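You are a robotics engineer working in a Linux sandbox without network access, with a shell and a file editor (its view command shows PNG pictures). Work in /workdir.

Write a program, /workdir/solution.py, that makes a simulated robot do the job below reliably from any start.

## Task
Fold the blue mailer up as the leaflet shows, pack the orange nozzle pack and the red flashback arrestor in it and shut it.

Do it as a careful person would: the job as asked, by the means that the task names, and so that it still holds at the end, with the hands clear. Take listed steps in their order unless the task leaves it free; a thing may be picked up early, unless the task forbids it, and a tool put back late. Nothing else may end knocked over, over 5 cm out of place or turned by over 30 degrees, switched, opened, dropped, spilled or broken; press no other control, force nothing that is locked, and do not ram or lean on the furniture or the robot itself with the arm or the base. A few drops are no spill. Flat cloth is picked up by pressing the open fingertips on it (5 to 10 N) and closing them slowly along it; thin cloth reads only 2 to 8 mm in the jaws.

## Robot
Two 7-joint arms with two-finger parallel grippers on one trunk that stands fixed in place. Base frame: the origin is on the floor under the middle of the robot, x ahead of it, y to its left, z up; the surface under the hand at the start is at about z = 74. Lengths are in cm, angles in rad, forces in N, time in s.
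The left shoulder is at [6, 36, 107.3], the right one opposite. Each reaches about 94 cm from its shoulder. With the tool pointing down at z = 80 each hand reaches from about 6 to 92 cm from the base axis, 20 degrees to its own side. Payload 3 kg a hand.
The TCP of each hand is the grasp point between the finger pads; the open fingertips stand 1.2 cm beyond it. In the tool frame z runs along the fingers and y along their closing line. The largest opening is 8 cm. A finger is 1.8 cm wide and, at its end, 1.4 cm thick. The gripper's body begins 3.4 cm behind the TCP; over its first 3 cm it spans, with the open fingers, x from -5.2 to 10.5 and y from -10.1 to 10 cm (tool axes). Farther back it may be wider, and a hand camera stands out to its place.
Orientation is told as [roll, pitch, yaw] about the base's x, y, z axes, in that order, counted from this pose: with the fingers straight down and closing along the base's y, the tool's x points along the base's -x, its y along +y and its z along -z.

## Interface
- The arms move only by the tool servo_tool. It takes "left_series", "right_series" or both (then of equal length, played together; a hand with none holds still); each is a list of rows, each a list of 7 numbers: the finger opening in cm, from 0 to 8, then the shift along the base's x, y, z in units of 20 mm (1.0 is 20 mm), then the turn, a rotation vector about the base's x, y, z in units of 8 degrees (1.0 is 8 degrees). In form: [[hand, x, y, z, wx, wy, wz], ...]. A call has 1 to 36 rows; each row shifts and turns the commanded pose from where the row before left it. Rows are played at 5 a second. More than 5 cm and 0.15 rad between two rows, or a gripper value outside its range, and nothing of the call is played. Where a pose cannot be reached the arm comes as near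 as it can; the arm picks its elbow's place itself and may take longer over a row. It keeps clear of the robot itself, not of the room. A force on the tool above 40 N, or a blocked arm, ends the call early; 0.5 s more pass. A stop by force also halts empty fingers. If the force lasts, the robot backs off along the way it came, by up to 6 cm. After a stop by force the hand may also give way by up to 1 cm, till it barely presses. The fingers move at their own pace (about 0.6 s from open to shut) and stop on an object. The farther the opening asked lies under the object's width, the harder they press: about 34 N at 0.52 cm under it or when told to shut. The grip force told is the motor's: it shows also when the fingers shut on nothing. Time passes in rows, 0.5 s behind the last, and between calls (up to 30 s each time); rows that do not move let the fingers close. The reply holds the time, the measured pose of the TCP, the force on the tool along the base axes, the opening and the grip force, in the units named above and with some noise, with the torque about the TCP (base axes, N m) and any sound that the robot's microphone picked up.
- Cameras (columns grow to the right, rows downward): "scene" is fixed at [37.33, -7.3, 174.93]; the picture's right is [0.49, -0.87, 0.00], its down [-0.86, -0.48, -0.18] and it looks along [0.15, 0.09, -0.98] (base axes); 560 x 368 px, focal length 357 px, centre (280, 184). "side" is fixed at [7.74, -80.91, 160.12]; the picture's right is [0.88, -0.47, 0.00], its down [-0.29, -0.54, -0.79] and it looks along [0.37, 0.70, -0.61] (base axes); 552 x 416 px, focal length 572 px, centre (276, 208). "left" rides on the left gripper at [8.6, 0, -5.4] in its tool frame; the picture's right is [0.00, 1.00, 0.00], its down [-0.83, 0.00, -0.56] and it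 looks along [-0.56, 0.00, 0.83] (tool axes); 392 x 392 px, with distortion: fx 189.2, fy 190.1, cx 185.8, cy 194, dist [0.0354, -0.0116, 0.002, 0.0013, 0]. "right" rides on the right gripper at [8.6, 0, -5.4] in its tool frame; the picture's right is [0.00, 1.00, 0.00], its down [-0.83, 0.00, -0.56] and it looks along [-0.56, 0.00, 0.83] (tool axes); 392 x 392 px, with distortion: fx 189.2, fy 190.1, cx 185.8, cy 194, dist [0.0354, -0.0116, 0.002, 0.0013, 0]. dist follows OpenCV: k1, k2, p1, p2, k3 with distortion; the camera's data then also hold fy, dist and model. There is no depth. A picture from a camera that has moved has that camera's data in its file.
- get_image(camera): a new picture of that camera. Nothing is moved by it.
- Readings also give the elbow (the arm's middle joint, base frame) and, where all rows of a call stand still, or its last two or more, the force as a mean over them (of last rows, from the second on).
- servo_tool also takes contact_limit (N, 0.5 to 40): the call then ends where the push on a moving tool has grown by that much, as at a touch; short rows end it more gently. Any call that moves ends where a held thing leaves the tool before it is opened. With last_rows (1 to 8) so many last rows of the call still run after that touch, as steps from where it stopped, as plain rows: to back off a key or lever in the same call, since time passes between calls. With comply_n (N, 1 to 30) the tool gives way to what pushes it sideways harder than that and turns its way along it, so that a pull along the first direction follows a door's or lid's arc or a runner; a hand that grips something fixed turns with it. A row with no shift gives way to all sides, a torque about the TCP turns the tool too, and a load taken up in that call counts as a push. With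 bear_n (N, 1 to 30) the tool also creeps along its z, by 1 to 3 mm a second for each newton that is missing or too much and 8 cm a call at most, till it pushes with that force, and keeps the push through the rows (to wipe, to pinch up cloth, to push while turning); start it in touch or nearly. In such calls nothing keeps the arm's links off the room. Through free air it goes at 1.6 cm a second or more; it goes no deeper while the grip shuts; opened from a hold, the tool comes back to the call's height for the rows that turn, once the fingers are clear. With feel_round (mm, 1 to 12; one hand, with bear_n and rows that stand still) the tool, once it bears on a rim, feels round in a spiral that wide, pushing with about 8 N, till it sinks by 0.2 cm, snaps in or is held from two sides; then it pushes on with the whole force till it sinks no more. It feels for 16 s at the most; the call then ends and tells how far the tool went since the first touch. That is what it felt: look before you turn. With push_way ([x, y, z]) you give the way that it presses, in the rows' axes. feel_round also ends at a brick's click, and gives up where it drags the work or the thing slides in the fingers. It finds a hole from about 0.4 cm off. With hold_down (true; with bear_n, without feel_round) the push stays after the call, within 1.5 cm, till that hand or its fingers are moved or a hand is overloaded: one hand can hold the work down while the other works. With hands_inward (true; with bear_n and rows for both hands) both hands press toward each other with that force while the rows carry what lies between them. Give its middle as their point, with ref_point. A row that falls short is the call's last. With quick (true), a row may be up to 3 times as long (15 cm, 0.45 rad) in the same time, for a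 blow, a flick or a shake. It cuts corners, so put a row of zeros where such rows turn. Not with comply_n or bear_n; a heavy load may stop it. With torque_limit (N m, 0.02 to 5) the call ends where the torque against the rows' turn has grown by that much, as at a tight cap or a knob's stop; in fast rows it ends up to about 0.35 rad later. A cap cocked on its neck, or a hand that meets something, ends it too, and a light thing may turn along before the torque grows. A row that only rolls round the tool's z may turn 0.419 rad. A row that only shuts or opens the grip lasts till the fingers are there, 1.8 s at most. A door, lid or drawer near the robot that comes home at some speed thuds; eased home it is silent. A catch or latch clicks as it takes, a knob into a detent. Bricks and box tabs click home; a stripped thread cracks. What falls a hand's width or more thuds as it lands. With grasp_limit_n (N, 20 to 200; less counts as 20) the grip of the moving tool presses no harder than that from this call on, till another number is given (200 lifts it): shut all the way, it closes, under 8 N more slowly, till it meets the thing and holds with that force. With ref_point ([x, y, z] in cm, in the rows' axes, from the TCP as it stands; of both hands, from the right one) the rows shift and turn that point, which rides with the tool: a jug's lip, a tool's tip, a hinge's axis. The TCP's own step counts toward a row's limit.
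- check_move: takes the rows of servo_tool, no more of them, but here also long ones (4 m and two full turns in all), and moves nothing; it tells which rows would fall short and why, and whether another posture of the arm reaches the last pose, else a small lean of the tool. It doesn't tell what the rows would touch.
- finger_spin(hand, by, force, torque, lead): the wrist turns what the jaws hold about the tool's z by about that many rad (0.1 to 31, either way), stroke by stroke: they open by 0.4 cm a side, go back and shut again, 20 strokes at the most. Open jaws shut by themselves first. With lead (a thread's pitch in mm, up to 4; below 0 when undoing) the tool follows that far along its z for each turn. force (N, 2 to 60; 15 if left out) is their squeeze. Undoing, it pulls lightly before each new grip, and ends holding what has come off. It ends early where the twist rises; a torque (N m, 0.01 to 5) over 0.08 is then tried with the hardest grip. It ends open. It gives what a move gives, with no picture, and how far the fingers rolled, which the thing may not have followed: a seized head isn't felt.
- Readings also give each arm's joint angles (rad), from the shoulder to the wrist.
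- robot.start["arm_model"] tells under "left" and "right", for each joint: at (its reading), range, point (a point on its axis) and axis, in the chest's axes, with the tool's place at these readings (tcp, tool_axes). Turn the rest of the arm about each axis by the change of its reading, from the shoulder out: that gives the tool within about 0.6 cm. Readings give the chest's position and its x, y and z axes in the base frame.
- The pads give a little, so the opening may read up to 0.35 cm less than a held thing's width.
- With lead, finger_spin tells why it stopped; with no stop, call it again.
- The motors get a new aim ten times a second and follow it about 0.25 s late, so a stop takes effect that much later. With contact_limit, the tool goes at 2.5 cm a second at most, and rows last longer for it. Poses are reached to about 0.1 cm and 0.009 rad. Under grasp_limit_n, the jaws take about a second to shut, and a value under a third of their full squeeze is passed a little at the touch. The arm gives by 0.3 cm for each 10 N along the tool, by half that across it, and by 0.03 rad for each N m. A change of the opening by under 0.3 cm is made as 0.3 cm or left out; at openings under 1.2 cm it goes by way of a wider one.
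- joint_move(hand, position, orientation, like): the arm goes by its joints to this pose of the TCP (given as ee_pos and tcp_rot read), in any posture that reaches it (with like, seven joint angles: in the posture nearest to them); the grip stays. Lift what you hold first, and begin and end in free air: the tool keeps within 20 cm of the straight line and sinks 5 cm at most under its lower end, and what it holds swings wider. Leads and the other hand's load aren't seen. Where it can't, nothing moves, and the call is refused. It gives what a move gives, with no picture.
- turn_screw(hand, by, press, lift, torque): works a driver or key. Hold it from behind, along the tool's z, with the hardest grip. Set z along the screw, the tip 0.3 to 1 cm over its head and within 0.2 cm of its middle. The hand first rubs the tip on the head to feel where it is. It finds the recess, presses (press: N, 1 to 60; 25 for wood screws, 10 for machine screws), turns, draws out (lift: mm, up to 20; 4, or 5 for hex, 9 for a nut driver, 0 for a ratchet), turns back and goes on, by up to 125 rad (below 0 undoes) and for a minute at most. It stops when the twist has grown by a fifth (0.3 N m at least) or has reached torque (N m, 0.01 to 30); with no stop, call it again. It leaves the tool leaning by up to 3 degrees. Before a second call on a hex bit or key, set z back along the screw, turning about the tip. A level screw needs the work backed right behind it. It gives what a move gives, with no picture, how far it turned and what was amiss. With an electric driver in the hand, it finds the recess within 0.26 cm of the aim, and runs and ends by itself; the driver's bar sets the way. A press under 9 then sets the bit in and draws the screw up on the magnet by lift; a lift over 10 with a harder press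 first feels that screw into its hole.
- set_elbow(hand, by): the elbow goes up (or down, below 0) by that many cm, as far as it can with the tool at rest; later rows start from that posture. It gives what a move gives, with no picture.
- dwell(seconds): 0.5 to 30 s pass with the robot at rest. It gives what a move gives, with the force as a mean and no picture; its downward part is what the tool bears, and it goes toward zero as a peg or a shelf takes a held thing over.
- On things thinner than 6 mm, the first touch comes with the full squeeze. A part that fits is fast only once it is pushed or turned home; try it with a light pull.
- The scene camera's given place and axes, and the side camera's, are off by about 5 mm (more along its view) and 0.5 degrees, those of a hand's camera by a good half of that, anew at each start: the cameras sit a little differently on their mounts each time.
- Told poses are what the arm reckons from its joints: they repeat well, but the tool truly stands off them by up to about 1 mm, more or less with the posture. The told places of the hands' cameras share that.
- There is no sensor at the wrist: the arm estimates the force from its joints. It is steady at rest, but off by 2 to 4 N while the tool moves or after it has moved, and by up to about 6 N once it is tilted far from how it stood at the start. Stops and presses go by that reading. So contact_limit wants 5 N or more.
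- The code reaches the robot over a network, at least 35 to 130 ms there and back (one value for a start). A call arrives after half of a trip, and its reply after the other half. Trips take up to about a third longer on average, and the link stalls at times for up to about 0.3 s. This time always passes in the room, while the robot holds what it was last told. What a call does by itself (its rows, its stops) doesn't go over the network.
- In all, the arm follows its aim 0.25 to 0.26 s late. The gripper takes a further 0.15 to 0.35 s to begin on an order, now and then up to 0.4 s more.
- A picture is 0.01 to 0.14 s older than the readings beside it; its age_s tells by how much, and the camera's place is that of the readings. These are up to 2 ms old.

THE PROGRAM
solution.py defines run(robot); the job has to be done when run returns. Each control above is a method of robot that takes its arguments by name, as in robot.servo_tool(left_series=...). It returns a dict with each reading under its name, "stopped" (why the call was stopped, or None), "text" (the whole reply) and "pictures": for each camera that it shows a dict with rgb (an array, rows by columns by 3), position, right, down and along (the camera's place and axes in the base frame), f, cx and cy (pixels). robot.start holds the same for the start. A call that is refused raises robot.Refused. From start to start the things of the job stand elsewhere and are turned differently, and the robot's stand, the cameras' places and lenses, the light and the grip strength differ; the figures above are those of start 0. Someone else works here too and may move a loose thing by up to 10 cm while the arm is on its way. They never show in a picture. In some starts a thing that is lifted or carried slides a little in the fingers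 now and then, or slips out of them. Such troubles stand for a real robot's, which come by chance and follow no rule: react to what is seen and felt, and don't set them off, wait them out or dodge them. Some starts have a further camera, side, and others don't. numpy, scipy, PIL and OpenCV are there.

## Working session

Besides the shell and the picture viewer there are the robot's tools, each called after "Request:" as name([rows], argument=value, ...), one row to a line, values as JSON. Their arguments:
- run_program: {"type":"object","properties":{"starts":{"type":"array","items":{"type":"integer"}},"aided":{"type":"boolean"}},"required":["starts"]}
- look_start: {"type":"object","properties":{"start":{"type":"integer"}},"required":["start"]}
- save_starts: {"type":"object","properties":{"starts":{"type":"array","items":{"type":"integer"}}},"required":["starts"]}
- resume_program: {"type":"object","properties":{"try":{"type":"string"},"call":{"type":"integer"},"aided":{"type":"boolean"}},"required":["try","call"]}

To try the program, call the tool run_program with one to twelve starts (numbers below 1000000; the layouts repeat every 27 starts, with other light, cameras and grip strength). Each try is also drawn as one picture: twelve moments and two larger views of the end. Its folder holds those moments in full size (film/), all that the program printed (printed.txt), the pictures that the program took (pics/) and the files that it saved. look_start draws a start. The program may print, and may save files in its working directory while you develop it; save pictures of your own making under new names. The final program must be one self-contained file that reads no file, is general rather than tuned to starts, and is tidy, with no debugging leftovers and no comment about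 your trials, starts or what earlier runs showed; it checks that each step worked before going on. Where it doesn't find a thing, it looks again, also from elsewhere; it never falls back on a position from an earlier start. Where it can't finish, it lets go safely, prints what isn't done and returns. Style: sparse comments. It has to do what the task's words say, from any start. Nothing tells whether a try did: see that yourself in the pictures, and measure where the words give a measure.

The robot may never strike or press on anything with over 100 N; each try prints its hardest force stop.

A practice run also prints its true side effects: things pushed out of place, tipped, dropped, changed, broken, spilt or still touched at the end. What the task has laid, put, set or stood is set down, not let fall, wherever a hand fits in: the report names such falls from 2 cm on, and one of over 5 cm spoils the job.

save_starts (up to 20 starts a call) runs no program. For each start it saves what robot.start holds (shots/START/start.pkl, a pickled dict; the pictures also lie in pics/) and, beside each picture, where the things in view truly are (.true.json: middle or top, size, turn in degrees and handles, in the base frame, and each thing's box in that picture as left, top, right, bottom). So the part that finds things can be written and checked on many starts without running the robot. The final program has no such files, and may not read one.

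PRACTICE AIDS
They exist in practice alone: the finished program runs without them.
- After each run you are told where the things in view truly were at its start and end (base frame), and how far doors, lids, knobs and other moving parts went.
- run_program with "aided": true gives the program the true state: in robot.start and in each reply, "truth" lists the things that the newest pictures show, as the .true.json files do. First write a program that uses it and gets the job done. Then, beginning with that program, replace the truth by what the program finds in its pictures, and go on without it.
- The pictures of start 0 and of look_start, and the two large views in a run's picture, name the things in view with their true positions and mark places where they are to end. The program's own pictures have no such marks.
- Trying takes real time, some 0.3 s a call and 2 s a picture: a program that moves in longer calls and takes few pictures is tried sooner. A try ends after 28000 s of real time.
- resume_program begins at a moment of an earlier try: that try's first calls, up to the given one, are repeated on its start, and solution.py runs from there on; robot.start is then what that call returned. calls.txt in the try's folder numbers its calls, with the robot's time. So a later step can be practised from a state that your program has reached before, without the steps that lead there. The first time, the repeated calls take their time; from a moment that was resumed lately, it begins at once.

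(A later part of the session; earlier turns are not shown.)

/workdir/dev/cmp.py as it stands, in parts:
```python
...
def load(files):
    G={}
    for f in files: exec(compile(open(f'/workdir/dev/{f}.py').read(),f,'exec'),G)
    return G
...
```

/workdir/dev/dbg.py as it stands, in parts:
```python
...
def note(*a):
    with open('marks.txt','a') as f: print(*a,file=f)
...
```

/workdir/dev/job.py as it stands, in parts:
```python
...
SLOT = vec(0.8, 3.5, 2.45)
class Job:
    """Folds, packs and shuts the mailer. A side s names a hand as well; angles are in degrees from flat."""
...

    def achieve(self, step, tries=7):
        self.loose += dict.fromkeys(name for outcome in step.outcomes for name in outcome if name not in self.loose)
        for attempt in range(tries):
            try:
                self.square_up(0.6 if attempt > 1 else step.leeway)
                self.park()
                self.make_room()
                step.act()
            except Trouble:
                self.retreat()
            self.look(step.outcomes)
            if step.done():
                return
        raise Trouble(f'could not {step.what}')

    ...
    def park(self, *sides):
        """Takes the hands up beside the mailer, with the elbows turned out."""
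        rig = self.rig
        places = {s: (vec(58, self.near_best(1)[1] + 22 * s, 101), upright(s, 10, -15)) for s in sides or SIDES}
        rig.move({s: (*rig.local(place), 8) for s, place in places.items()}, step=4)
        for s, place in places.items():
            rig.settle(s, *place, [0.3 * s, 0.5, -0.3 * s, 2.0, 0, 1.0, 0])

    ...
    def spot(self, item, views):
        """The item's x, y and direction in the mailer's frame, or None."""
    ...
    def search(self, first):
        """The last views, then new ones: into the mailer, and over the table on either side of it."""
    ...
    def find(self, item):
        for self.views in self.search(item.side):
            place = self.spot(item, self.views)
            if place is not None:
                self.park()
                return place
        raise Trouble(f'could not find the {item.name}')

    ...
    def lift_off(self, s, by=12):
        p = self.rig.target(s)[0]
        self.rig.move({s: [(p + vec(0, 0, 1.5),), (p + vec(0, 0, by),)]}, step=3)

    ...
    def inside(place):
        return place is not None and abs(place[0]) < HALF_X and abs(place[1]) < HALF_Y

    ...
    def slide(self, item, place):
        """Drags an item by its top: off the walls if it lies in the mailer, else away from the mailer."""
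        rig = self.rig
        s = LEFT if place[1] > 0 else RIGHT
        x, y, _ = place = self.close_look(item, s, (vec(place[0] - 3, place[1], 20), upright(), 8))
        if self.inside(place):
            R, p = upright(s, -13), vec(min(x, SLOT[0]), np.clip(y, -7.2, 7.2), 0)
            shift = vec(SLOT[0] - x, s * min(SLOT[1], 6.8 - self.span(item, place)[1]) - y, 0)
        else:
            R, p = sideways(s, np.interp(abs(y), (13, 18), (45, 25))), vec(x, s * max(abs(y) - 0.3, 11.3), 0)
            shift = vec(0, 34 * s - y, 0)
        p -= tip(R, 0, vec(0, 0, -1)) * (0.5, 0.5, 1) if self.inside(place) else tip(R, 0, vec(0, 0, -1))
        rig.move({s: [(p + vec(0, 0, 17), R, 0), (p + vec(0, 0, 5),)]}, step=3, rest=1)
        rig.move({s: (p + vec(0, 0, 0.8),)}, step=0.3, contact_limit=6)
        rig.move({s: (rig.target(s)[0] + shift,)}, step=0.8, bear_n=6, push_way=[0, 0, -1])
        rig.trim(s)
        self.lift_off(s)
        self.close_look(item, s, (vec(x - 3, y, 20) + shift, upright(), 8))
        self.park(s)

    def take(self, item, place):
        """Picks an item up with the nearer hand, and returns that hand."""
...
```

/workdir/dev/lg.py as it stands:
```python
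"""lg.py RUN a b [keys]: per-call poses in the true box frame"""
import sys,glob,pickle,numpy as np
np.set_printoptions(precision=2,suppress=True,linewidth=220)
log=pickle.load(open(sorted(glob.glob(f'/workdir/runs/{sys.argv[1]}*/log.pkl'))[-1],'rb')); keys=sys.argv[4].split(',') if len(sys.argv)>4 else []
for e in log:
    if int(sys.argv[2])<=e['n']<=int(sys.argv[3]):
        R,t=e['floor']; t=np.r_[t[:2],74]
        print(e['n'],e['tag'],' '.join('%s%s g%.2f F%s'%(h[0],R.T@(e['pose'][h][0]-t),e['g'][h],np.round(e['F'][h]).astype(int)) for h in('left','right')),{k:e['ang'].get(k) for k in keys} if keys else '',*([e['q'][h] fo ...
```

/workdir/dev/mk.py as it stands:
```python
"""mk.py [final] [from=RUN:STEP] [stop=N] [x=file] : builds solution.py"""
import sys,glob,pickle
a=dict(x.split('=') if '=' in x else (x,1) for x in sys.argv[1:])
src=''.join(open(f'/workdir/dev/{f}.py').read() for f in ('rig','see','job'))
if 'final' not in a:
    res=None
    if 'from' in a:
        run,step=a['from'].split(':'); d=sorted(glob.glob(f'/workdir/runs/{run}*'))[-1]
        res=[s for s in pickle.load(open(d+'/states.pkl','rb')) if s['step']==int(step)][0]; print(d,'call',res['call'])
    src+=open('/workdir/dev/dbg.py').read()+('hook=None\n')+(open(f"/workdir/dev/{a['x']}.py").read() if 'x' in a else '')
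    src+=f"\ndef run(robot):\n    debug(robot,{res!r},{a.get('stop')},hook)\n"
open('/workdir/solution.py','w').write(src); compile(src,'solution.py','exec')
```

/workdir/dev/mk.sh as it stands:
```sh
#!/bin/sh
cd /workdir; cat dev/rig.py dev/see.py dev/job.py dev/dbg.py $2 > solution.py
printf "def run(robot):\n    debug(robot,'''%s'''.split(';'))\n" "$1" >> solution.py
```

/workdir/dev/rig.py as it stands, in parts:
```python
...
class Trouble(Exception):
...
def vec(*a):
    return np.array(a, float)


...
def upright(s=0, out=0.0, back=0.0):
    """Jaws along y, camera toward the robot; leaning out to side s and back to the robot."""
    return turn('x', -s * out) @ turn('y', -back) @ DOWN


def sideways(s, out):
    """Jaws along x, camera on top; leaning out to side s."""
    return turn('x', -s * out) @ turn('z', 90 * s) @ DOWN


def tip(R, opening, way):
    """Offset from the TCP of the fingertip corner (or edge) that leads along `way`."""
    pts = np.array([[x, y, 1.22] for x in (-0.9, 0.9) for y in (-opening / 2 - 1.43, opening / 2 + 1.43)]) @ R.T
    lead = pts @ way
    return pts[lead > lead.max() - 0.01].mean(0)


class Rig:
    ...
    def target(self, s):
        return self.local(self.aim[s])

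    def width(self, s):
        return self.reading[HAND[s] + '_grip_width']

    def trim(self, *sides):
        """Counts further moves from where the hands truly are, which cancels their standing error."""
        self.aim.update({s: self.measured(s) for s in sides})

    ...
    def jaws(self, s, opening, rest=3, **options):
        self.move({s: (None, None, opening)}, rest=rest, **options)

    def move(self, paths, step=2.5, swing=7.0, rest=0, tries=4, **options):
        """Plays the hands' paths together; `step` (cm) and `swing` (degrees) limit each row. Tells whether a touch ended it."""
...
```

```bash
cd /workdir; python3 - <<'E'
p='dev/job.py'; s=open(p).read()
def rep(a,b):
    global s
    assert s.count(a)==1,(s.count(a),a)
    s=s.replace(a,b)
rep("""        for self.views in self.search(item.side):
            place = self.spot(item, self.views)
            if place is not None:
                self.park()
                return place
""","""        for views in self.search(item.side):
            place = self.spot(item, views)
            if place is not None:
                return place
""")
rep("""            R, p = upright(s, -13), vec(min(x, SLOT[0]), np.clip(y, -7.2, 7.2), 0)
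""","""            R = upright(s, -13)
            p = vec(min(x, SLOT[0]), np.clip(y, -7.2, 7.2), 0.3) - 1.22 * R[:, 2]
""")
rep("""            R, p = sideways(s, np.interp(abs(y), (13, 18), (45, 25))), vec(x, s * max(abs(y) - 0.3, 11.3), 0)
""","""            R = sideways(s, np.interp(abs(y), (13, 18), (45, 25)))
            p = vec(x, s * max(abs(y) - 0.3, 11.3), 0) - tip(R, 0, vec(0, 0, -1))
""")
rep("""        p -= tip(R, 0, vec(0, 0, -1)) * (0.5, 0.5, 1) if self.inside(place) else tip(R, 0, vec(0, 0, -1))
""","")
open(p,'w').write(s)
E
cat > dev/x3.py <<'E'
DROPS={'nozzle pack':[12.3,6.9],'flashback arrestor':[11.3,7.8]}
def hook(job):
    pack0=Job.pack
    def pack(self,item):
        place=self.find(item)
        if not DROPS[item.name] or self.inside(place): return pack0(self,item)
        rig=self.rig; s=self.take(item,place); y=DROPS[item.name].pop(0); note('DROP',item.name,y*s)
        rig.move({s:[(rig.target(s)[0]+vec(0,0,9.4),),(vec(-0.5,23*s,12),upright())]},step=2)
        f=(23-y)/19.5
        rig.move({s:(vec(-0.5+1.3*f,y*s,12-2*f),upright(s,-13*f))},step=2)
        rig.jaws(s,rig.width(s)+1,rest=4); rig.carrier=None
        raise Trouble('dropped')
    Job.pack=pack
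E
python3 dev/mk.py from=061_start156:7 x=x3
```

```text
/workdir/runs/061_start156 call 197
```

Request:
resume_program(try="061_start156", call=197, aided=true)

```text
start 156: the program ran to its end; ended at 679 s after 159 calls; force stops 1, the hardest at 40 N; side effects: nozzle pack was dropped, not set down; orange nozzle pack was let fall 7 cm into its place; picture: runs/064_start156/film.png
truly, at the start (base frame, cm): blue mailer middle [52.5, -2.0, 74.1], turned -90.0 degrees; orange nozzle pack middle [62.0, 35.9, 74.9], turned -88.0 degrees; blue mailer inside top [52.9, -2.0, 74.3], turned -90.0 degrees; red flashback arrestor middle [62.1, -32.7, 75.0], turned -21.0 degrees; blue mailer right back ear middle [61.7, -14.2, 74.1], turned to 0.0 degrees (shut 90.0, open 0.0); blue mailer right inner wall middle [52.5, -21.9, 74.1], turned to 0.0 degrees (shut 90.0, open 0.0); blue mailer right wall top middle [52.5, -18.5, 74.1], turned to 0.0 degrees (shut 90.0, open 0.0); blue mailer right outer wall middle [52.5, -15.0, 74.1], turned to 0.0 degrees (shut 90.0, open 0.0); blue mailer right lid wing middle [71.0, -13.0, 74.1], turned to 0.0 degrees (shut 90.0, open 0.0); blue mailer back wall middle [61.8, -2.0, 74.1], turned to -0.0 degrees (shut 90.0, open 0.0); blue mailer right front ear middle [43.3, -14.2, 74.1], turned to -0.0 degrees (shut 90.0, open 0.0); blue mailer left inner wall middle [52.5, 17.9, 74.1], turned to 0.0 degrees (shut 90.0, open 0.0); blue mailer lid middle [70.9, -2.0, 74.1], turned to -0.0 degrees (shut 90.0, open 0.0); blue mailer left wall top middle [52.5, 14.5, 74.1], turned to 0.0 degrees (shut 90.0, open 0.0); blue mailer left back ear middle [61.7, 10.2, 74.1], turned to 0.0 degrees (shut 90.0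, open 0.0); blue mailer left outer wall middle [52.5, 11.0, 74.1], turned to 0.0 degrees (shut 90.0, open 0.0)
truly, at the end (base frame, cm): blue mailer middle [53.3, -0.1, 74.1], turned -90.0 degrees; orange nozzle pack middle [53.6, 6.5, 76.4], turned 178.0 degrees; blue mailer inside top [53.7, -0.1, 74.3], turned -90.0 degrees; red flashback arrestor middle [62.2, -35.5, 75.0], turned -22.0 degrees; blue mailer right lid wing middle [63.2, -11.1, 85.3], turned to -0.0 degrees (shut 90.0, open 0.0); blue mailer left lid wing middle [63.2, 10.9, 85.3], turned to -1.2 degrees (shut 90.0, open 0.0); blue mailer right wall top middle [53.3, -9.6, 80.5], turned to 88.4 degrees (shut 90.0, open 0.0); blue mailer left wall top middle [53.3, 9.4, 80.5], turned to 88.1 degrees (shut 90.0, open 0.0); blue mailer tuck flap middle [68.4, -0.1, 92.2], turned to -0.0 degrees (shut 90.0, open 0.0); blue mailer right front ear middle [49.9, -9.6, 77.2], turned to 89.5 degrees (shut 90.0, open 0.0); blue mailer left front ear middle [49.8, 9.4, 77.2], turned to 89.5 degrees (shut 90.0, open 0.0); blue mailer right outer wall middle [53.3, -10.0, 77.3], turned to 89.6 degrees (shut 90.0, open 0.0); blue mailer left outer wall middle [53.3, 9.7, 77.3], turned to 89.6 degrees (shut 90.0, open 0.0); blue mailer right inner wall middle [53.3, -9.3, 77.4], turned to 91.0 degrees (shut 90.0, open 0.0); blue mailer left inner wall middle [53.3, 9.0, 77.4], turned to 91.2 degrees (shut 90.0, open 0.0); blue mailer right back ear middle [56.7, -9.6, 77.2], turned to 89.5 degrees (shut 90.0, open 0.0)
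truly, parts that move: blue mailer right back ear turns from 90 (shut) to 0 (open) degrees: 0 at the start, -78.8 to 164.1 on the way, 89.5 at the end; blue mailer right inner wall turns from 90 (shut) to 0 (open) degrees: 0 at the start, 0 to 106.5 on the way, 91 at the end; blue mailer right wall top turns from 90 (shut) to 0 (open) degrees: 0 at the start, -0.5 to 99.3 on the way, 88.4 at the end; blue mailer right outer wall turns from 90 (shut) to 0 (open) degrees: 0 at the start, 0 to 90.5 on the way, 89.6 at the end; blue mailer right lid wing turns from 90 (shut) to 0 (open) degrees: 0 at the start, 0 to 0 on the way, -0 at the end; blue mailer back wall turns from 90 (shut) to 0 (open) degrees: -0 at the start, -0 to 161.5 on the way, 89.3 at the end; blue mailer right front ear turns from 90 (shut) to 0 (open) degrees: -0 at the start, -15.4 to 165.7 on the way, 89.5 at the end; blue mailer left inner wall turns from 90 (shut) to 0 (open) degrees: 0 at the start, 0 to 107 on the way, 91.2 at the end
Stopped: could not pack the nozzle pack. Not done: pack the nozzle pack; pack the flashback arrestor; fold the wings and the tuck flap; lower the lid; shut the lid.
```

```bash
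cd /workdir; cut -c1-170 runs/064_start156/marks.txt | head -70; ls runs/064_start156/pics | tail -5
```

```text
[0] start lFe=90 lBe=90 lO=90 lT=88 lI=91 rFe=90 rBe=90 rO=90 rT=88 rI=91 @53.4,-2.3,-0.1 y4 ora[ 8.6 38.2  0.8] y-88 t0 red[  8.8 -33.2   0.9] y-22 t0
== 7 pack the nozzle pack call 2 clock 456 real 1
[3] park:543 Lid=-36
   close nozzle pack [11.29 37.61 88.36] true [11.18 37.49] 88
   close nozzle pack [11.28 37.61 88.23] true [11.18 37.49] 88
[10] take:1018 g7.99/7.99
[11] take:1020 g4.16/7.99
DROP nozzle pack 12.3
[12] - F=90 B=89 ora[-2.1 22.9 11.3] y-176 t0
[13] - ora[-0.6 12.3 10.3] y-176 t7
[14] - ora[-0.6 12.2  0.8] y-176 t0
TROUBLE - dropped
   look:591 share 0.79 n2 0.4s x+0.15 y-0.05 yaw+0.13 Lid53(53)
   close nozzle pack [ 0.05 12.36 -0.53] true [ 0.13 12.27] -0
[30] slide:995 NOTE stopped in row 13 (left hand): the force on the tool changed by as much as was asked; the commanded pose now lies on the row's lin
[32] slide:996 ora[-2.4 33.7  0.8] y-177 t0
   close nozzle pack [ 0.12 33.93 -1.32] true [-0.01 33.84] -1
   close nozzle pack [ 0.07 33.89 -0.71] true [-0.01 33.84] -1
   close nozzle pack [ 0.09 33.9  -0.68] true [-0.01 33.84] -1
[42] take:1018 g7.99/7.99
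[43] take:1020 g4.16/7.99
DROP nozzle pack 6.9
[44] - ora[-2.2 22.9 11.3] y-176 t0
[45] - ora[0.  6.9 9.7] y-176 t11
[46] - ora[0.  6.6 2.3] y-179 t90
TROUBLE - dropped
   look:591 share 0.85 n2 0.4s x+0.08 y-0.01 yaw+0.42 Lid53(53)
[59] pinch_front:671 g4.48/7.99
   has_moved:599 share 0.74 n1 0.2s x-0.01 y+0.01 yaw+0.14 
[61] pinch_front:675 g2.46/7.99
[62] pinch:660 g0.27/7.99
[63] square_up:695 @53.5,-0.1,0.0 y0 ora[0.4 6.5 2.2] y178 t90
   look:591 share 0.87 n2 0.4s x+0.16 y+0.03 yaw+0.37 Lid53(53)
   close nozzle pack [ 1.92  6.4  -1.98] true [0.29 6.57] -2
[75] slide:995 NOTE stopped in row 4 (left hand): the force on the tool changed by as much as was asked; the commanded pose now lies on the row's line
   close nozzle pack [ 1.74  7.03 -1.02] true [0.29 6.57] -2
   look:591 share 0.86 n2 0.4s x+0.19 y+0.03 yaw+0.33 Lid53(53)
   close nozzle pack [ 1.84  6.39 -1.59] true [0.25 6.57] -2
[92] slide:995 NOTE stopped in row 4 (left hand): the force on the tool changed by as much as was asked; the commanded pose now lies on the row's line
   close nozzle pack [ 1.56  7.08 -0.89] true [0.05 6.57] -2
   look:591 share 0.87 n2 0.4s x+0.15 y-0.03 yaw+0.41 Lid53(53)
   close nozzle pack [ 1.86  6.43 -1.97] true [0.2  6.53] -2
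[109] slide:995 NOTE stopped in row 4 (left hand): the force on the tool changed by as much as was asked; the commanded pose now lies on the row's line
   close nozzle pack [ 1.83  7.05 -1.48] true [0.2  6.53] -2
   look:591 share 0.87 n2 0.4s x+0.12 y-0.03 yaw+0.40 Lid53(53)
   close nozzle pack [ 1.84  6.38 -1.86] true [0.23 6.53] -2
[126] slide:995 NOTE stopped in row 5 (left hand): the force on the tool changed by as much as was asked; the commanded pose now lies on the row's line
   close nozzle pack [ 1.73  7.12 -2.07] true [0.23 6.63] -2
   look:591 share 0.87 n2 0.4s x+0.22 y-0.04 yaw+0.38 Lid53(53)
   close nozzle pack [ 1.85  6.48 -2.3 ] true [0.22 6.64] -2
[143] slide:995 NOTE stopped in row 4 (left hand): the force on the tool changed by as much as was asked; the commanded pose now lies on the row's line
   close nozzle pack [ 1.72  7.19 -2.75] true [0.12 6.64] -2
   look:591 share 0.87 n2 0.4s x+0.14 y-0.03 yaw+0.40 Lid53(53)
TROUBLE - could not pack the nozzle pack
== end call 159 clock 679 real 160 F=90 B=89 Lid=-36 T=-0 lFe=90 lBe=90 lO=90 lT=88 lI=91 lW=-1 rFe=90 rBe=90 rO=90 rT=88 rI=91 rW=-0
394_left.png
398_left.json
398_left.png
399_right.json
399_right.png
```

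```bash
cd /workdir; python3 dev/lg.py 064 72 80 2>&1 | head -20; ls runs/064_start156/pics | tail -30 | tr '\n' ' '; python3 - <<'E'
import pickle,numpy as np
np.set_printoptions(precision=2,suppress=True)
L=pickle.load(open('/workdir/runs/064_start156/log.pkl','rb'))
for l in L:
    if 73<=l['n']<=79:
        R,c=l['floor'] or (None,None)
        p=l['pose']['left'][0]; print(l['n'],l['tag'],p-[53.4,-0.1,74],l['F']['left'],l['g']['left'])
E
```

```text
72 close_look:974 l[-1.58  8.35 19.93] g7.97 F[-2  0  1] r[  4.51 -21.97  27.  ] g7.99 F[ 1 -1  2] 
74 slide:994 l[0.99 6.22 6.47] g0.00 F[-1  0  0] r[  4.52 -21.95  27.01] g7.99 F[0 0 1] 
75 slide:995 l[0.97 6.22 5.9 ] g0.00 F[-2  0  1] r[  4.51 -21.95  27.01] g7.99 F[ 0 -1  1] 
76 slide:995 l[0.97 6.22 5.9 ] g0.00 F[-2  0  1] r[  4.51 -21.95  27.01] g7.99 F[ 0 -1  1] 
77 slide:996 l[-0.12  3.27  5.14] g0.00 F[-1  0  0] r[  4.51 -21.95  27.01] g7.99 F[ 0 -1  1] 
78 lift_off:644 l[-0.24  3.27 17.16] g0.00 F[ 0 -2 -1] r[  4.52 -21.95  27.  ] g7.99 F[-1 -2  1] 
79 close_look:974 l[-2.08  3.51 19.98] g7.99 F[-2 -1  1] r[  4.51 -21.93  27.01] g7.99 F[ 1 -1  2] 
341_left.json 341_left.png 345_left.json 345_left.png 346_right.json 346_right.png 351_left.json 351_left.png 358_left.json 358_left.png 363_left.json 363_left.png 364_right.json 364_right.png 369_left.json 369_left.png 376_left.json 376_left.png 380_left.json 380_left.png 381_right.json 381_right.png 386_left.json 386_left.png 394_left.json 394_left.png 398_left.json 398_left.png 399_right.json 399_right.png 74 slide:994 [1.09 6.12 6.47] [-0.7, 0.3, 0.2] 0.0
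75 slide:995 [1.07 6.12 5.9 ] [-1.7, -0.3, 1.2] 0.0
76 slide:995 [1.07 6.12 5.9 ] [-1.8, -0.2, 1.3] 0.0
77 slide:996 [-0.02  3.17  5.14] [-0.8, 0.3, 0.2] 0.0
78 lift_off:644 [-0.14  3.17 17.16] [-0.4, -2.0, -0.9] 0.0
79 close_look:974 [-1.98  3.41 19.98] [-1.7, -1.2, 1.2] 7.99
```

```bash
cd /workdir; python3 - <<'E'
p='dev/job.py'; s=open(p).read()
def rep(a,b):
    global s
    assert s.count(a)==1,(s.count(a),a)
    s=s.replace(a,b)
rep("""        rig.move({s: (rig.target(s)[0] + shift,)}, step=0.8, bear_n=6, push_way=[0, 0, -1])
""","""        rig.move({s: [(None,)] * 7 + [(rig.target(s)[0] + shift,)]}, step=0.9, bear_n=6, push_way=[0, 0, -1])
""")
open(p,'w').write(s)
E
sed -i "s/^DROPS=.*/DROPS={'nozzle pack':[6.9],'flashback arrestor':[11.3,7.8]}/" dev/x3.py
python3 dev/mk.py from=061_start156:7 x=x3
```

```text
/workdir/runs/061_start156 call 197
```

Request:
resume_program(try="061_start156", call=197, aided=true)

```text
start 156: the program ran to its end; ended at 731 s after 135 calls; force stops 0; side effects: nozzle pack was dropped, not set down; arrestor was dropped, not set down; orange nozzle pack was let fall 8 cm into its place; red flashback arrestor was let fall 9 cm into its place; picture: runs/065_start156/film.png
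truly, at the start (base frame, cm): blue mailer middle [52.5, -2.0, 74.1], turned -90.0 degrees; orange nozzle pack middle [62.0, 35.9, 74.9], turned -88.0 degrees; blue mailer inside top [52.9, -2.0, 74.3], turned -90.0 degrees; red flashback arrestor middle [62.1, -32.7, 75.0], turned -21.0 degrees; blue mailer right back ear middle [61.7, -14.2, 74.1], turned to 0.0 degrees (shut 90.0, open 0.0); blue mailer right inner wall middle [52.5, -21.9, 74.1], turned to 0.0 degrees (shut 90.0, open 0.0); blue mailer right wall top middle [52.5, -18.5, 74.1], turned to 0.0 degrees (shut 90.0, open 0.0); blue mailer right outer wall middle [52.5, -15.0, 74.1], turned to 0.0 degrees (shut 90.0, open 0.0); blue mailer right lid wing middle [71.0, -13.0, 74.1], turned to 0.0 degrees (shut 90.0, open 0.0); blue mailer back wall middle [61.8, -2.0, 74.1], turned to -0.0 degrees (shut 90.0, open 0.0); blue mailer right front ear middle [43.3, -14.2, 74.1], turned to -0.0 degrees (shut 90.0, open 0.0); blue mailer left inner wall middle [52.5, 17.9, 74.1], turned to 0.0 degrees (shut 90.0, open 0.0); blue mailer lid middle [70.9, -2.0, 74.1], turned to -0.0 degrees (shut 90.0, open 0.0); blue mailer left wall top middle [52.5, 14.5, 74.1], turned to 0.0 degrees (shut 90.0, open 0.0); blue mailer left back ear middle [61.7, 10.2, 74.1], turned to 0.0 degrees (shut 90.0, open 0.0); blue mailer left outer wall middle [52.5, 11.0, 74.1], turned to 0.0 degrees (shut 90.0, open 0.0)
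truly, at the end (base frame, cm): blue mailer middle [53.8, -2.2, 74.1], turned -87.0 degrees; orange nozzle pack middle [53.6, 1.6, 75.2], turned -176.0 degrees; red flashback arrestor middle [54.3, -7.0, 75.3], turned 2.0 degrees; blue mailer left wall top middle [53.3, 7.3, 80.5], turned to 87.7 degrees (shut 90.0, open 0.0); blue mailer right wall top middle [54.2, -11.7, 80.5], turned to 88.1 degrees (shut 90.0, open 0.0); blue mailer left lid wing middle [53.3, 5.9, 78.1], turned to 103.2 degrees (shut 90.0, open 0.0); blue mailer right lid wing middle [54.1, -10.4, 78.1], turned to 103.1 degrees (shut 90.0, open 0.0); blue mailer left outer wall middle [53.3, 7.6, 77.3], turned to 89.6 degrees (shut 90.0, open 0.0); blue mailer right outer wall middle [54.2, -12.0, 77.3], turned to 89.6 degrees (shut 90.0, open 0.0); blue mailer left inner wall middle [53.3, 6.9, 77.4], turned to 91.6 degrees (shut 90.0, open 0.0); blue mailer right inner wall middle [54.2, -11.3, 77.4], turned to 91.2 degrees (shut 90.0, open 0.0); blue mailer lid middle [53.8, -2.2, 80.4], turned to 89.4 degrees (shut 90.0, open 0.0); blue mailer tuck flap middle [47.9, -2.5, 77.6], turned to 90.2 degrees (shut 90.0, open 0.0); blue mailer front wall middle [47.6, -2.5, 77.3], turned to 89.5 degrees (shut 90.0, open 0.0); blue mailer back wall middle [59.8, -1.9, 77.3], turned to 90.9 degrees (shut 90.0, open 0.0)
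truly, parts that move: blue mailer right back ear turns from 90 (shut) to 0 (open) degrees: 0 at the start, 0 to 0 on the way, 0 at the end; blue mailer right inner wall turns from 90 (shut) to 0 (open) degrees: 0 at the start, 0 to 91.2 on the way, 91.2 at the end; blue mailer right wall top turns from 90 (shut) to 0 (open) degrees: 0 at the start, 0 to 88.4 on the way, 88.1 at the end; blue mailer right outer wall turns from 90 (shut) to 0 (open) degrees: 0 at the start, 0 to 89.6 on the way, 89.6 at the end; blue mailer right lid wing turns from 90 (shut) to 0 (open) degrees: 0 at the start, -0.7 to 172 on the way, 103.1 at the end; blue mailer back wall turns from 90 (shut) to 0 (open) degrees: -0 at the start, -0 to 91.2 on the way, 90.9 at the end; blue mailer right front ear turns from 90 (shut) to 0 (open) degrees: -0 at the start, -0 to -0 on the way, -0 at the end; blue mailer left inner wall turns from 90 (shut) to 0 (open) degrees: 0 at the start, 0 to 91.6 on the way, 91.6 at the end
```

```bash
cd /workdir; awk '/^== 9/{exit} {print}' runs/065_start156/marks.txt | cut -c1-150 | head -80; tail -1 runs/065_start156/marks.txt
```

```text
[0] start F=90 B=89 Lid=-36 lO=90 lT=88 lI=91 rO=90 rT=88 rI=91 @53.4,-2.3,-0.1 y4 ora[ 8.6 38.2  0.8] y-88 t0 red[  8.8 -33.2   0.9] y-22 t0
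== 7 pack the nozzle pack call 2 clock 456 real 1
   close nozzle pack [11.29 37.58 88.11] true [11.18 37.49] 88
   close nozzle pack [11.29 37.61 88.19] true [11.18 37.49] 88
[10] take:1018 g7.99/7.99
[11] take:1020 g4.16/7.99
DROP nozzle pack 6.9
[12] - ora[-2.  23.  11.3] y-175 t0
[13] - ora[0.3 7.1 9.6] y-176 t10
[14] - ora[0.5 3.8 1.1] y-176 t180
TROUBLE - dropped
   look:591 share 0.86 n2 0.4s x+0.17 y+0.01 yaw-0.02 Lid53(52)
   packed nozzle pack [0.88 4.26 1.5 ]
== 8 pack the flashback arrestor call 23 clock 491 real 26
   close flashback arrestor [  6.36 -33.82 -25.56] true [  6.41 -33.74] -26
   close flashback arrestor [  6.57 -33.89 -25.97] true [  6.41 -33.74] -26
[31] take:1018 g7.97/7.99
[32] take:1020 g7.97/2.11
DROP flashback arrestor -11.3
[33] - red[  1.2 -23.   11.2] y4 t0
[34] - red[  1.2 -11.4  10. ] y4 t8
[35] - red[  2.3 -29.7   0.9] y9 t60
TROUBLE - dropped
   look:591 share 0.84 n2 0.4s x+0.20 y+0.00 yaw-0.01 Lid53(52)
   close flashback arrestor [ -0.09 -29.91   4.84] true [  0.03 -29.78] 5
   close flashback arrestor [  0.24 -29.84   5.51] true [  0.03 -29.78] 5
[52] take:1018 g7.97/7.99
[53] take:1020 g7.97/2.11
DROP flashback arrestor -7.8
[54] - red[  1.6 -23.   11.2] y4 t59
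[55] - red[ 1.5 -8.   9.7] y4 t70
[56] - red[ 1.2 -4.8  1.2] y4 t120
TROUBLE - dropped
   look:591 share 0.85 n2 0.4s x+0.19 y-0.07 yaw+0.07 Lid53(53)
   packed flashback arrestor [  0.7   -5.31 -12.11]
== end call 135 clock 731 real 343 F=90 B=91 Lid=89 T=90 lO=90 lT=88 lI=92 lW=103 rO=90 rT=88 rI=91 rW=103
```

```bash
cd /workdir; cat > dev/x5.py <<'E'
def hook(job):
    pack0=Job.pack; had=set()
    def pack(self,item):
        pack0(self,item)
        if item.name in had: return
        had.add(item.name); rig=self.rig; s=item.side; R=upright(s,-13); note('PUSH',item.name)
        y0=3.6-item.width/2-1.7; y1=9.0-item.width-1.55
        rig.move({s:[(vec(0.5,y0*s,11),R,0),(vec(0.5,y0*s,2.5),)]},step=1.5)
        with suppress(Trouble): rig.move({s:(vec(0.5,y1*s,2.5),)},step=0.5,contact_limit=8)
        self.lift_off(s,12)
    Job.pack=pack
E
python3 dev/mk.py from=061_start156:7 x=x5 stop=9
```

```text
/workdir/runs/061_start156 call 197
```

Request:
resume_program(try="061_start156", call=197, aided=true)

```text
start 156: the program ran to its end; ended at 526 s after 46 calls; force stops 0; side effects: none; picture: runs/066_start156/film.png
truly, at the start (base frame, cm): blue mailer middle [52.5, -2.0, 74.1], turned -90.0 degrees; orange nozzle pack middle [62.0, 35.9, 74.9], turned -88.0 degrees; blue mailer inside top [52.9, -2.0, 74.3], turned -90.0 degrees; red flashback arrestor middle [62.1, -32.7, 75.0], turned -21.0 degrees; blue mailer right back ear middle [61.7, -14.2, 74.1], turned to 0.0 degrees (shut 90.0, open 0.0); blue mailer right inner wall middle [52.5, -21.9, 74.1], turned to 0.0 degrees (shut 90.0, open 0.0); blue mailer right wall top middle [52.5, -18.5, 74.1], turned to 0.0 degrees (shut 90.0, open 0.0); blue mailer right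 outer wall middle [52.5, -15.0, 74.1], turned to 0.0 degrees (shut 90.0, open 0.0); blue mailer right lid wing middle [71.0, -13.0, 74.1], turned to 0.0 degrees (shut 90.0, open 0.0); blue mailer back wall middle [61.8, -2.0, 74.1], turned to -0.0 degrees (shut 90.0, open 0.0); blue mailer right front ear middle [43.3, -14.2, 74.1], turned to -0.0 degrees (shut 90.0, open 0.0); blue mailer left inner wall middle [52.5, 17.9, 74.1], turned to 0.0 degrees (shut 90.0, open 0.0); blue mailer lid middle [70.9, -2.0, 74.1], turned to -0.0 degrees (shut 90.0, open 0.0); blue mailer left wall top middle [52.5, 14.5, 74.1], turned to 0.0 degrees (shut 90.0, open 0.0); blue mailer left back ear middle [61.7, 10.2, 74.1], turned to 0.0 degrees (shut 90.0, open 0.0); blue mailer left outer wall middle [52.5, 11.0, 74.1], turned to 0.0 degrees (shut 90.0, open 0.0)
truly, at the end (base frame, cm): blue mailer middle [53.5, -2.0, 74.1], turned -86.0 degrees; orange nozzle pack middle [54.1, 1.8, 75.2], turned -175.0 degrees; blue mailer inside top [53.9, -1.9, 74.3], turned -86.0 degrees; red flashback arrestor middle [54.9, -6.2, 75.3], turned 4.0 degrees; blue mailer left lid wing middle [62.7, 9.7, 85.2], turned to -1.1 degrees (shut 90.0, open 0.0); blue mailer left wall top middle [52.8, 7.5, 80.4], turned to 94.9 degrees (shut 90.0, open 0.0); blue mailer right wall top middle [54.2, -11.5, 80.5], turned to 88.7 degrees (shut 90.0, open 0.0); blue mailer right lid wing middle [64.2, -12.3, 85.3], turned to -0.0 degrees (shut 90.0, open 0.0); blue mailer left outer wall middle [52.8, 7.9, 77.3], turned to 89.6 degrees (shut 90.0, open 0.0); blue mailer left inner wall middle [52.9, 7.2, 77.3], turned to 85.5 degrees (shut 90.0, open 0.0); blue mailer right outer wall middle [54.2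, -11.8, 77.3], turned to 89.6 degrees (shut 90.0, open 0.0); blue mailer right inner wall middle [54.1, -11.1, 77.4], turned to 90.6 degrees (shut 90.0, open 0.0); blue mailer tuck flap middle [68.7, -0.9, 92.1], turned to -0.0 degrees (shut 90.0, open 0.0); blue mailer lid middle [63.4, -1.3, 85.2], turned to -36.9 degrees (shut 90.0, open 0.0); blue mailer front wall middle [47.4, -2.4, 77.3], turned to 89.7 degrees (shut 90.0, open 0.0); blue mailer back wall middle [59.7, -1.5, 77.3], turned to 89.3 degrees (shut 90.0, open 0.0)
truly, parts that move: blue mailer right back ear turns from 90 (shut) to 0 (open) degrees: 0 at the start, 0 to 0 on the way, 0 at the end; blue mailer right inner wall turns from 90 (shut) to 0 (open) degrees: 0 at the start, 0 to 90.9 on the way, 90.6 at the end; blue mailer right wall top turns from 90 (shut) to 0 (open) degrees: 0 at the start, 0 to 88.8 on the way, 88.7 at the end; blue mailer right outer wall turns from 90 (shut) to 0 (open) degrees: 0 at the start, 0 to 89.6 on the way, 89.6 at the end; blue mailer right lid wing turns from 90 (shut) to 0 (open) degrees: 0 at the start, 0 to 0 on the way, -0 at the end; blue mailer back wall turns from 90 (shut) to 0 (open) degrees: -0 at the start, -0 to 89.3 on the way, 89.3 at the end; blue mailer right front ear turns from 90 (shut) to 0 (open) degrees: -0 at the start, -0 to 89.5 on the way, 89.5 at the end; blue mailer left inner wall turns from 90 (shut) to 0 (open) degrees: 0 at the start, 0 to 91.2 on the way, 85.5 at the end
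```

```bash
cd /workdir; d=$(ls -d runs/*_start156 | tail -1); echo $d; cut -c1-150 $d/marks.txt | head -80
```

```text
runs/066_start156
[0] start F=90 B=89 Lid=-36 lO=90 lT=88 lI=91 rO=90 rT=88 rI=91 @53.4,-2.3,-0.1 y4 ora[ 8.6 38.2  0.8] y-88 t0 red[  8.8 -33.2   0.9] y-22 t0
== 7 pack the nozzle pack call 2 clock 456 real 1
   close nozzle pack [11.27 37.62 88.18] true [11.18 37.49] 88
   close nozzle pack [11.3  37.61 88.23] true [11.18 37.49] 88
[10] take:1018 g7.99/7.99
[11] take:1020 g4.16/7.99
[12] pack:1058 ora[-2.1 22.9 11.3] y-175 t0
[13] pack:1061 ora[0.6 3.6 9.2] y-176 t13
[14] view:548 lFe=90
   has_moved:599 share 0.55 n1 0.2s x+0.02 y+0.00 yaw-0.19 
[15] set_down:1032 ora[0.6 3.7 1.7] y-176 t13
[16] set_down:1035 ora[0.6 3.8 1.1] y-175 t0
PUSH nozzle pack
[18] - lF34 @53.5,-2.4,0.8 y4 t5 ora[0.6 3.7 1.4] y-175 t5
[19] - NOTE stopped in row 3 (left hand): the force on the tool changed by as much as was asked; the commanded pose now lies on the row's line @53.4,-
   look:591 share 0.85 n2 0.4s x+0.21 y-0.08 yaw+0.06 Lid53(52)
   packed nozzle pack [0.96 3.27 0.12]
== 8 pack the flashback arrestor call 24 clock 493 real 28
   packed nozzle pack [0.96 3.27 0.12]
   close flashback arrestor [  6.15 -33.87 -25.92] true [  6.21 -33.85] -26
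   close flashback arrestor [  6.36 -33.98 -26.13] true [  6.21 -33.85] -26
[32] take:1018 g7.94/7.99
[33] take:1020 g7.94/2.13
[34] pack:1058 red[  1.4 -23.1  11.2] y4 t0
[35] pack:1061 red[ 1.2 -3.7  9.1] y4 t14
[36] view:548 rFe=90
   has_moved:599 share 0.65 n1 0.2s x+0.24 y-0.09 yaw+0.31 
[37] set_down:1032 red[ 1.3 -3.7  1.7] y4 t14
[38] set_down:1035 red[ 1.4 -3.9  1.2] y5 t0
PUSH flashback arrestor
[40] - rF32 lT=95 lI=85
[41] - NOTE stopped in row 4 (right hand): the force on the tool changed by as much as was asked; the commanded pose now lies on the row's lin
   look:591 share 0.84 n2 0.4s x+0.16 y+0.03 yaw+0.26 Lid52(52)
   packed flashback arrestor [  1.    -4.73 -16.24]
== end call 46 clock 526 real 51 F=90 B=89 Lid=-37 T=-0 lFe=90 lO=90 lT=95 lI=86 lW=-1 rFe=90 rO=90 rT=89 rI=91 rW=-0
```

```bash
cd /workdir; cat > dev/x5.py <<'E'
def hook(job):
    pack0=Job.pack; had=set()
    def pack(self,item):
        pack0(self,item)
        if item.name in had: return
        had.add(item.name); rig=self.rig; s=item.side; R=upright(s,-13); note('PUSH',item.name)
        p=vec(0.5,(3.8 if item.orange else 3.2)*s,0.3)-1.22*R[:,2]
        rig.move({s:[(p+vec(0,0,12),R,0),(p+vec(0,0,5),)]},step=3,rest=1)
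        rig.move({s:(p+vec(0,0,0.8),)},step=0.3,contact_limit=6)
        rig.move({s:[(None,)]*7+[(rig.target(s)[0]+vec(0,(3.1 if item.orange else 4.2)*s,0),)]},step=0.5,bear_n=6,push_way=[0,0,-1])
        rig.trim(s); self.lift_off(s,12)
    Job.pack=pack
E
python3 dev/mk.py from=061_start156:7 x=x5 stop=9
```

```text
/workdir/runs/061_start156 call 197
```

Request:
resume_program(try="061_start156", call=197, aided=true)

```text
start 156: the program ran to its end; ended at 740 s after 190 calls; force stops 1, the hardest at 40 N; side effects: none; picture: runs/067_start156/film.png
truly, at the start (base frame, cm): blue mailer middle [52.5, -2.0, 74.1], turned -90.0 degrees; orange nozzle pack middle [62.0, 35.9, 74.9], turned -88.0 degrees; blue mailer inside top [52.9, -2.0, 74.3], turned -90.0 degrees; red flashback arrestor middle [62.1, -32.7, 75.0], turned -21.0 degrees; blue mailer right back ear middle [61.7, -14.2, 74.1], turned to 0.0 degrees (shut 90.0, open 0.0); blue mailer right inner wall middle [52.5, -21.9, 74.1], turned to 0.0 degrees (shut 90.0, open 0.0); blue mailer right wall top middle [52.5, -18.5, 74.1], turned to 0.0 degrees (shut 90.0, open 0.0); blue mailer right outer wall middle [52.5, -15.0, 74.1], turned to 0.0 degrees (shut 90.0, open 0.0); blue mailer right lid wing middle [71.0, -13.0, 74.1], turned to 0.0 degrees (shut 90.0, open 0.0); blue mailer back wall middle [61.8, -2.0, 74.1], turned to -0.0 degrees (shut 90.0, open 0.0); blue mailer right front ear middle [43.3, -14.2, 74.1], turned to -0.0 degrees (shut 90.0, open 0.0); blue mailer left inner wall middle [52.5, 17.9, 74.1], turned to 0.0 degrees (shut 90.0, open 0.0); blue mailer lid middle [70.9, -2.0, 74.1], turned to -0.0 degrees (shut 90.0, open 0.0); blue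 mailer left wall top middle [52.5, 14.5, 74.1], turned to 0.0 degrees (shut 90.0, open 0.0); blue mailer left back ear middle [61.7, 10.2, 74.1], turned to 0.0 degrees (shut 90.0, open 0.0); blue mailer left outer wall middle [52.5, 11.0, 74.1], turned to 0.0 degrees (shut 90.0, open 0.0)
truly, at the end (base frame, cm): blue mailer middle [53.7, 0.2, 74.1], turned -90.0 degrees; orange nozzle pack middle [54.7, 2.7, 75.2], turned -179.0 degrees; blue mailer inside top [54.1, 0.2, 74.3], turned -90.0 degrees; red flashback arrestor middle [54.6, -4.6, 75.2], turned 0.0 degrees; blue mailer left wall top middle [53.7, 9.7, 80.5], turned to 88.1 degrees (shut 90.0, open 0.0); blue mailer right lid wing middle [63.5, -10.9, 85.3], turned to -0.0 degrees (shut 90.0, open 0.0); blue mailer left lid wing middle [63.7, 11.2, 85.3], turned to -1.1 degrees (shut 90.0, open 0.0); blue mailer right wall top middle [53.6, -9.3, 80.5], turned to 88.3 degrees (shut 90.0, open 0.0); blue mailer left outer wall middle [53.7, 10.1, 77.3], turned to 89.6 degrees (shut 90.0, open 0.0); blue mailer right outer wall middle [53.6, -9.6, 77.3], turned to 89.6 degrees (shut 90.0, open 0.0); blue mailer left inner wall middle [53.7, 9.4, 77.4], turned to 91.2 degrees (shut 90.0, open 0.0); blue mailer right inner wall middle [53.6, -8.9, 77.4], turned to 91.1 degrees (shut 90.0, open 0.0); blue mailer lid middle [63.5, 0.1, 85.2], turned to -36.4 degrees (shut 90.0, open 0.0); blue mailer tuck flap middle [68.8, 0.1, 92.2], turned to -0.0 degrees (shut 90.0, open 0.0); blue mailer front wall middle [47.5, 0.3, 77.3], turned to 90.0 degrees (shut 90.0, open 0.0); blue mailer back wall middle [59.8, 0.2, 77.3], turned to 89.4 degrees (shut 90.0, open 0.0)
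truly, parts that move: blue mailer right back ear turns from 90 (shut) to 0 (open) degrees: 0 at the start, 0 to 0 on the way, 0 at the end; blue mailer right inner wall turns from 90 (shut) to 0 (open) degrees: 0 at the start, 0 to 91.1 on the way, 91.1 at the end; blue mailer right wall top turns from 90 (shut) to 0 (open) degrees: 0 at the start, 0 to 88.4 on the way, 88.3 at the end; blue mailer right outer wall turns from 90 (shut) to 0 (open) degrees: 0 at the start, 0 to 89.6 on the way, 89.6 at the end; blue mailer right lid wing turns from 90 (shut) to 0 (open) degrees: 0 at the start, 0 to 0 on the way, -0 at the end; blue mailer back wall turns from 90 (shut) to 0 (open) degrees: -0 at the start, -0 to 89.4 on the way, 89.4 at the end; blue mailer right front ear turns from 90 (shut) to 0 (open) degrees: -0 at the start, -0 to 89.5 on the way, 89.5 at the end; blue mailer left inner wall turns from 90 (shut) to 0 (open) degrees: 0 at the start, 0 to 91.2 on the way, 91.2 at the end
```

```bash
cd /workdir; d=$(ls -d runs/*_start156 | tail -1); echo $d; awk '/PUSH/{p=1} p' $d/marks.txt | cut -c1-150 | head -80
```

```text
runs/067_start156
PUSH nozzle pack
[104] - NOTE stopped in row 11 (left hand): the force on the tool changed by as much as was asked; the commanded pose now lies on the row's lin
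[106] - NOTE stopped in row 14 (left hand): the force on the tool passed its limit at 40 N (the readings are from after the stop); the commande @53.6,
[107] - ora[1.1 3.4 1.1] y-179 t0
TROUBLE - stopped in row 14 (left hand): the force on the tool passed its limit at 40 N (the readings are from after the stop); the commanded pose is 
[108] retreat:706 ora[1.1 2.5 1.1] y-179 t0
   look:591 share 0.86 n2 0.4s x+0.12 y-0.03 yaw-0.13 Lid53(53)
   packed nozzle pack [ 1.28  2.16 -0.35]
== 8 pack the flashback arrestor call 116 clock 631 real 121
   packed nozzle pack [ 1.28  2.16 -0.35]
   close flashback arrestor [  8.39 -35.8  -22.59] true [  8.47 -35.75] -22
   close flashback arrestor [  8.63 -35.9  -21.45] true [  8.47 -35.75] -22
[124] take:1018 g7.99/7.99
[125] take:1020 g7.99/2.11
[126] pack:1058 red[ -0.5 -23.1  11.3] y0 t0
[127] pack:1061 red[ 0.9 -3.8  9.3] y0 t12
[128] view:548 rFe=90
   has_moved:599 share 0.69 n1 0.2s x+0.11 y-0.06 yaw-0.10 
[129] set_down:1032 red[ 0.9 -3.6  1.7] y0 t12
[130] set_down:1035 red[ 0.9 -3.8  1.2] y0 t0
PUSH flashback arrestor
[133] - NOTE stopped in row 12 (right hand): the force on the tool changed by as much as was asked; the commanded pose now lies on the row's li
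[135] - red[ 0.9 -7.9  1.1] y0 t0
   look:591 share 0.84 n2 0.4s x+0.10 y+0.04 yaw-0.16 Lid53(53)
   packed nozzle pack [ 1.14  2.1  -1.23]
   close flashback arrestor [ 0.97 -7.78 -4.96] true [ 0.82 -7.84] 0
[146] slide:995 NOTE stopped in row 12 (right hand): the force on the tool changed by as much as was asked; the commanded pose now lies on the row's l
[148] slide:996 red[ 1.  -6.8  1.2] y0 t60
   close flashback arrestor [ 0.97 -6.86 -2.95] true [ 0.82 -6.84] 0
   look:591 share 0.86 n2 0.4s x+0.18 y-0.01 yaw-0.20 Lid53(53)
   packed nozzle pack [1.32 2.01 3.33]
   close flashback arrestor [ 0.91 -6.82 -0.13] true [ 0.84 -6.78] 0
[163] slide:995 NOTE stopped in row 12 (right hand): the force on the tool changed by as much as was asked; the commanded pose now lies on the row's l
[165] slide:996 red[ 1.  -5.8  1.2] y0 t120
   close flashback arrestor [ 1.01 -5.83 -1.28] true [ 0.84 -5.78] 0
   look:591 share 0.88 n2 0.4s x+0.22 y+0.02 yaw-0.14 Lid53(53)
   packed nozzle pack [1.22 1.98 0.61]
   close flashback arrestor [ 0.85 -5.92  0.03] true [ 0.8  -5.81] 0
[180] slide:995 NOTE stopped in row 12 (right hand): the force on the tool changed by as much as was asked; the commanded pose now lies on the row's l
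[182] slide:996 red[ 0.9 -4.8  1.1] y0 t180
   close flashback arrestor [ 0.99 -4.91 -0.43] true [ 0.79 -4.81] 0
   look:591 share 0.86 n2 0.4s x+0.10 y+0.01 yaw-0.19 Lid53(53)
   packed flashback arrestor [ 0.85 -4.76  0.83]
== end call 190 clock 740 real 197 F=90 B=89 Lid=-36 T=-0 lFe=90 lBe=90 lO=90 lT=88 lI=91 lW=-1 rFe=90 rO=90 rT=88 rI=91 rW=-0
```

```bash
cd /workdir; d=runs/067_start156; awk '/PUSH/{exit} {print}' $d/marks.txt | cut -c1-190 | head -70;  python3 dev/lg.py 067 103 108 | head
```

```text
[0] start F=90 B=89 Lid=-36 lO=90 lT=88 lI=91 rO=90 rT=88 rI=91 @53.4,-2.3,-0.1 y4 ora[ 8.6 38.2  0.8] y-88 t0 red[  8.8 -33.2   0.9] y-22 t0
== 7 pack the nozzle pack call 2 clock 456 real 1
   close nozzle pack [11.29 37.58 88.11] true [11.18 37.49] 88
   close nozzle pack [11.29 37.61 88.19] true [11.18 37.49] 88
[10] take:1018 g7.99/7.99
[11] take:1020 g4.16/7.99
[12] pack:1058 NOTE heard: thud stopped in row 13 (left hand): the held thing left the tool; the commanded pose is now the measured one ora[ 3.7 30.9  0.8] y-129 t0
TROUBLE pack:1058 stopped in row 13 (left hand): the held thing left the tool; the commanded pose is now the measured one
   look:591 share 0.85 n2 0.5s x+0.14 y+0.00 yaw+0.12 Lid53(53)
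   close nozzle pack [ 5.89 30.68 46.49] true [ 5.77 30.56] 47
   close nozzle pack [ 5.91 30.69 46.56] true [ 5.77 30.56] 47
[30] take:1018 g7.97/7.99
[31] take:1020 g4.16/7.99
[32] pack:1058 ora[-2.  22.8 11.2] y-175 t0
[33] pack:1061 NOTE heard: thud stopped in row 4 (left hand): the held thing left the tool; the commanded pose is now the measured one ora[-1.8 19.9  0.8] y-175 t0
TROUBLE pack:1061 stopped in row 4 (left hand): the held thing left the tool; the commanded pose is now the measured one
   look:591 share 0.85 n2 0.4s x+0.15 y+0.00 yaw+0.09 Lid53(53)
[47] pinch_front:671 g4.51/7.99
[48] view:548 lFe=90 lBe=90
   has_moved:599 share 0.74 n1 0.2s x-0.00 y+0.04 yaw-0.13 
[49] pinch_front:675 g2.51/7.99
[50] pinch:660 g0.27/7.99
[51] square_up:695 @53.4,-0.3,0.0 y0
   look:591 share 0.84 n2 0.4s x+0.13 y+0.01 yaw-0.15 Lid53(53)
   close nozzle pack [-1.91 17.95  5.17] true [-1.98 17.88] 5
[63] slide:995 NOTE stopped in row 12 (left hand): the force on the tool changed by as much as was asked; the commanded pose now lies on the row's lin
[65] slide:996 ora[-1.7 33.7  0.8] y-175 t0
   close nozzle pack [-1.88 33.85  4.8 ] true [-1.92 33.78] 5
   close nozzle pack [-1.84 33.82  5.03] true [-1.92 33.78] 5
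   close nozzle pack [-1.86 33.83  5.06] true [-1.92 33.78] 5
[75] take:1018 g7.99/7.99
[76] take:1020 g4.16/7.99
[77] pack:1058 NOTE stopped in row 4 (left hand): the held thing left the tool; the commanded pose is now the measured one
TROUBLE pack:1058 stopped in row 4 (left hand): the held thing left the tool; the commanded pose is now the measured one
   look:591 share 0.86 n2 0.4s x+0.13 y+0.03 yaw-0.19 Lid53(53)
   close nozzle pack [-1.84 33.94  4.32] true [-1.95 33.86] 4
   close nozzle pack [-1.83 33.94  4.42] true [-1.95 33.86] 4
[95] take:1018 g7.97/7.99
[96] take:1020 g4.16/7.99
[97] pack:1058 ora[-0.4 23.  11.3] y180 t0
[98] pack:1061 ora[0.8 3.7 9.3] y180 t13
   has_moved:599 share 0.56 n1 0.2s x+0.08 y+0.03 yaw-0.53 
[100] set_down:1032 ora[0.9 3.7 1.7] y180 t13
[101] set_down:1035 ora[0.9 3.8 1.1] y-180 t0
103 - l[0.68 3.64 6.5 ] g0.00 F[-1  0  1] r[  4.98 -21.88  26.97] g7.99 F[1 0 1] 
104 - l[0.69 3.58 3.72] g0.00 F[-2  0  2] r[  4.98 -21.88  26.97] g7.99 F[ 1 -1  1] 
105 - l[0.69 3.58 3.72] g0.00 F[-2  0  2] r[  4.98 -21.88  26.97] g7.99 F[1 0 1] 
106 - l[0.32 6.01 3.71] g0.00 F[-4  1  6] r[  4.78 -22.58  26.97] g7.99 F[ 1 -1  1] 
107 - l[0.46 6.02 3.73] g0.00 F[-4  1  2] r[  4.39 -22.56  26.97] g7.99 F[ 1 -1  1] 
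108 retreat:706 l[0.44 5.96 3.93] g2.00 F[-2 -1  4] r[  4.29 -22.57  26.97] g7.99 F[ 1 -1  1] 
```

```bash
cd /workdir; cat > dev/x5.py <<'E'
def hook(job):
    pack0=Job.pack; had=set()
    def pack(self,item):
        global SLOT
        if item.name in had: return pack0(self,item)
        SLOT=vec(0.8,4.6,2.45); pack0(self,item); SLOT=vec(0.8,3.5,2.45)
        had.add(item.name); rig=self.rig; s=item.side; R=upright(s,-6); note('PUSH',item.name)
        rig.move({s:[(vec(0.5,1.5*s,11),R,0),(vec(0.5,1.5*s,6),)]},step=1.5)
        rig.move({s:(vec(0.5,1.1*s,3.1),)},step=0.5,contact_limit=8)
        with suppress(Trouble): rig.move({s:(vec(0.5,3.2*s,3.1),)},step=0.5,contact_limit=8)
        self.lift_off(s,12)
    Job.pack=pack
E
sed -i 's/def achieve(self, step, tries=7)/def achieve(self, step, tries=9)/' dev/job.py
python3 dev/mk.py from=061_start156:7 x=x5 stop=8
```

```text
/workdir/runs/061_start156 call 197
```

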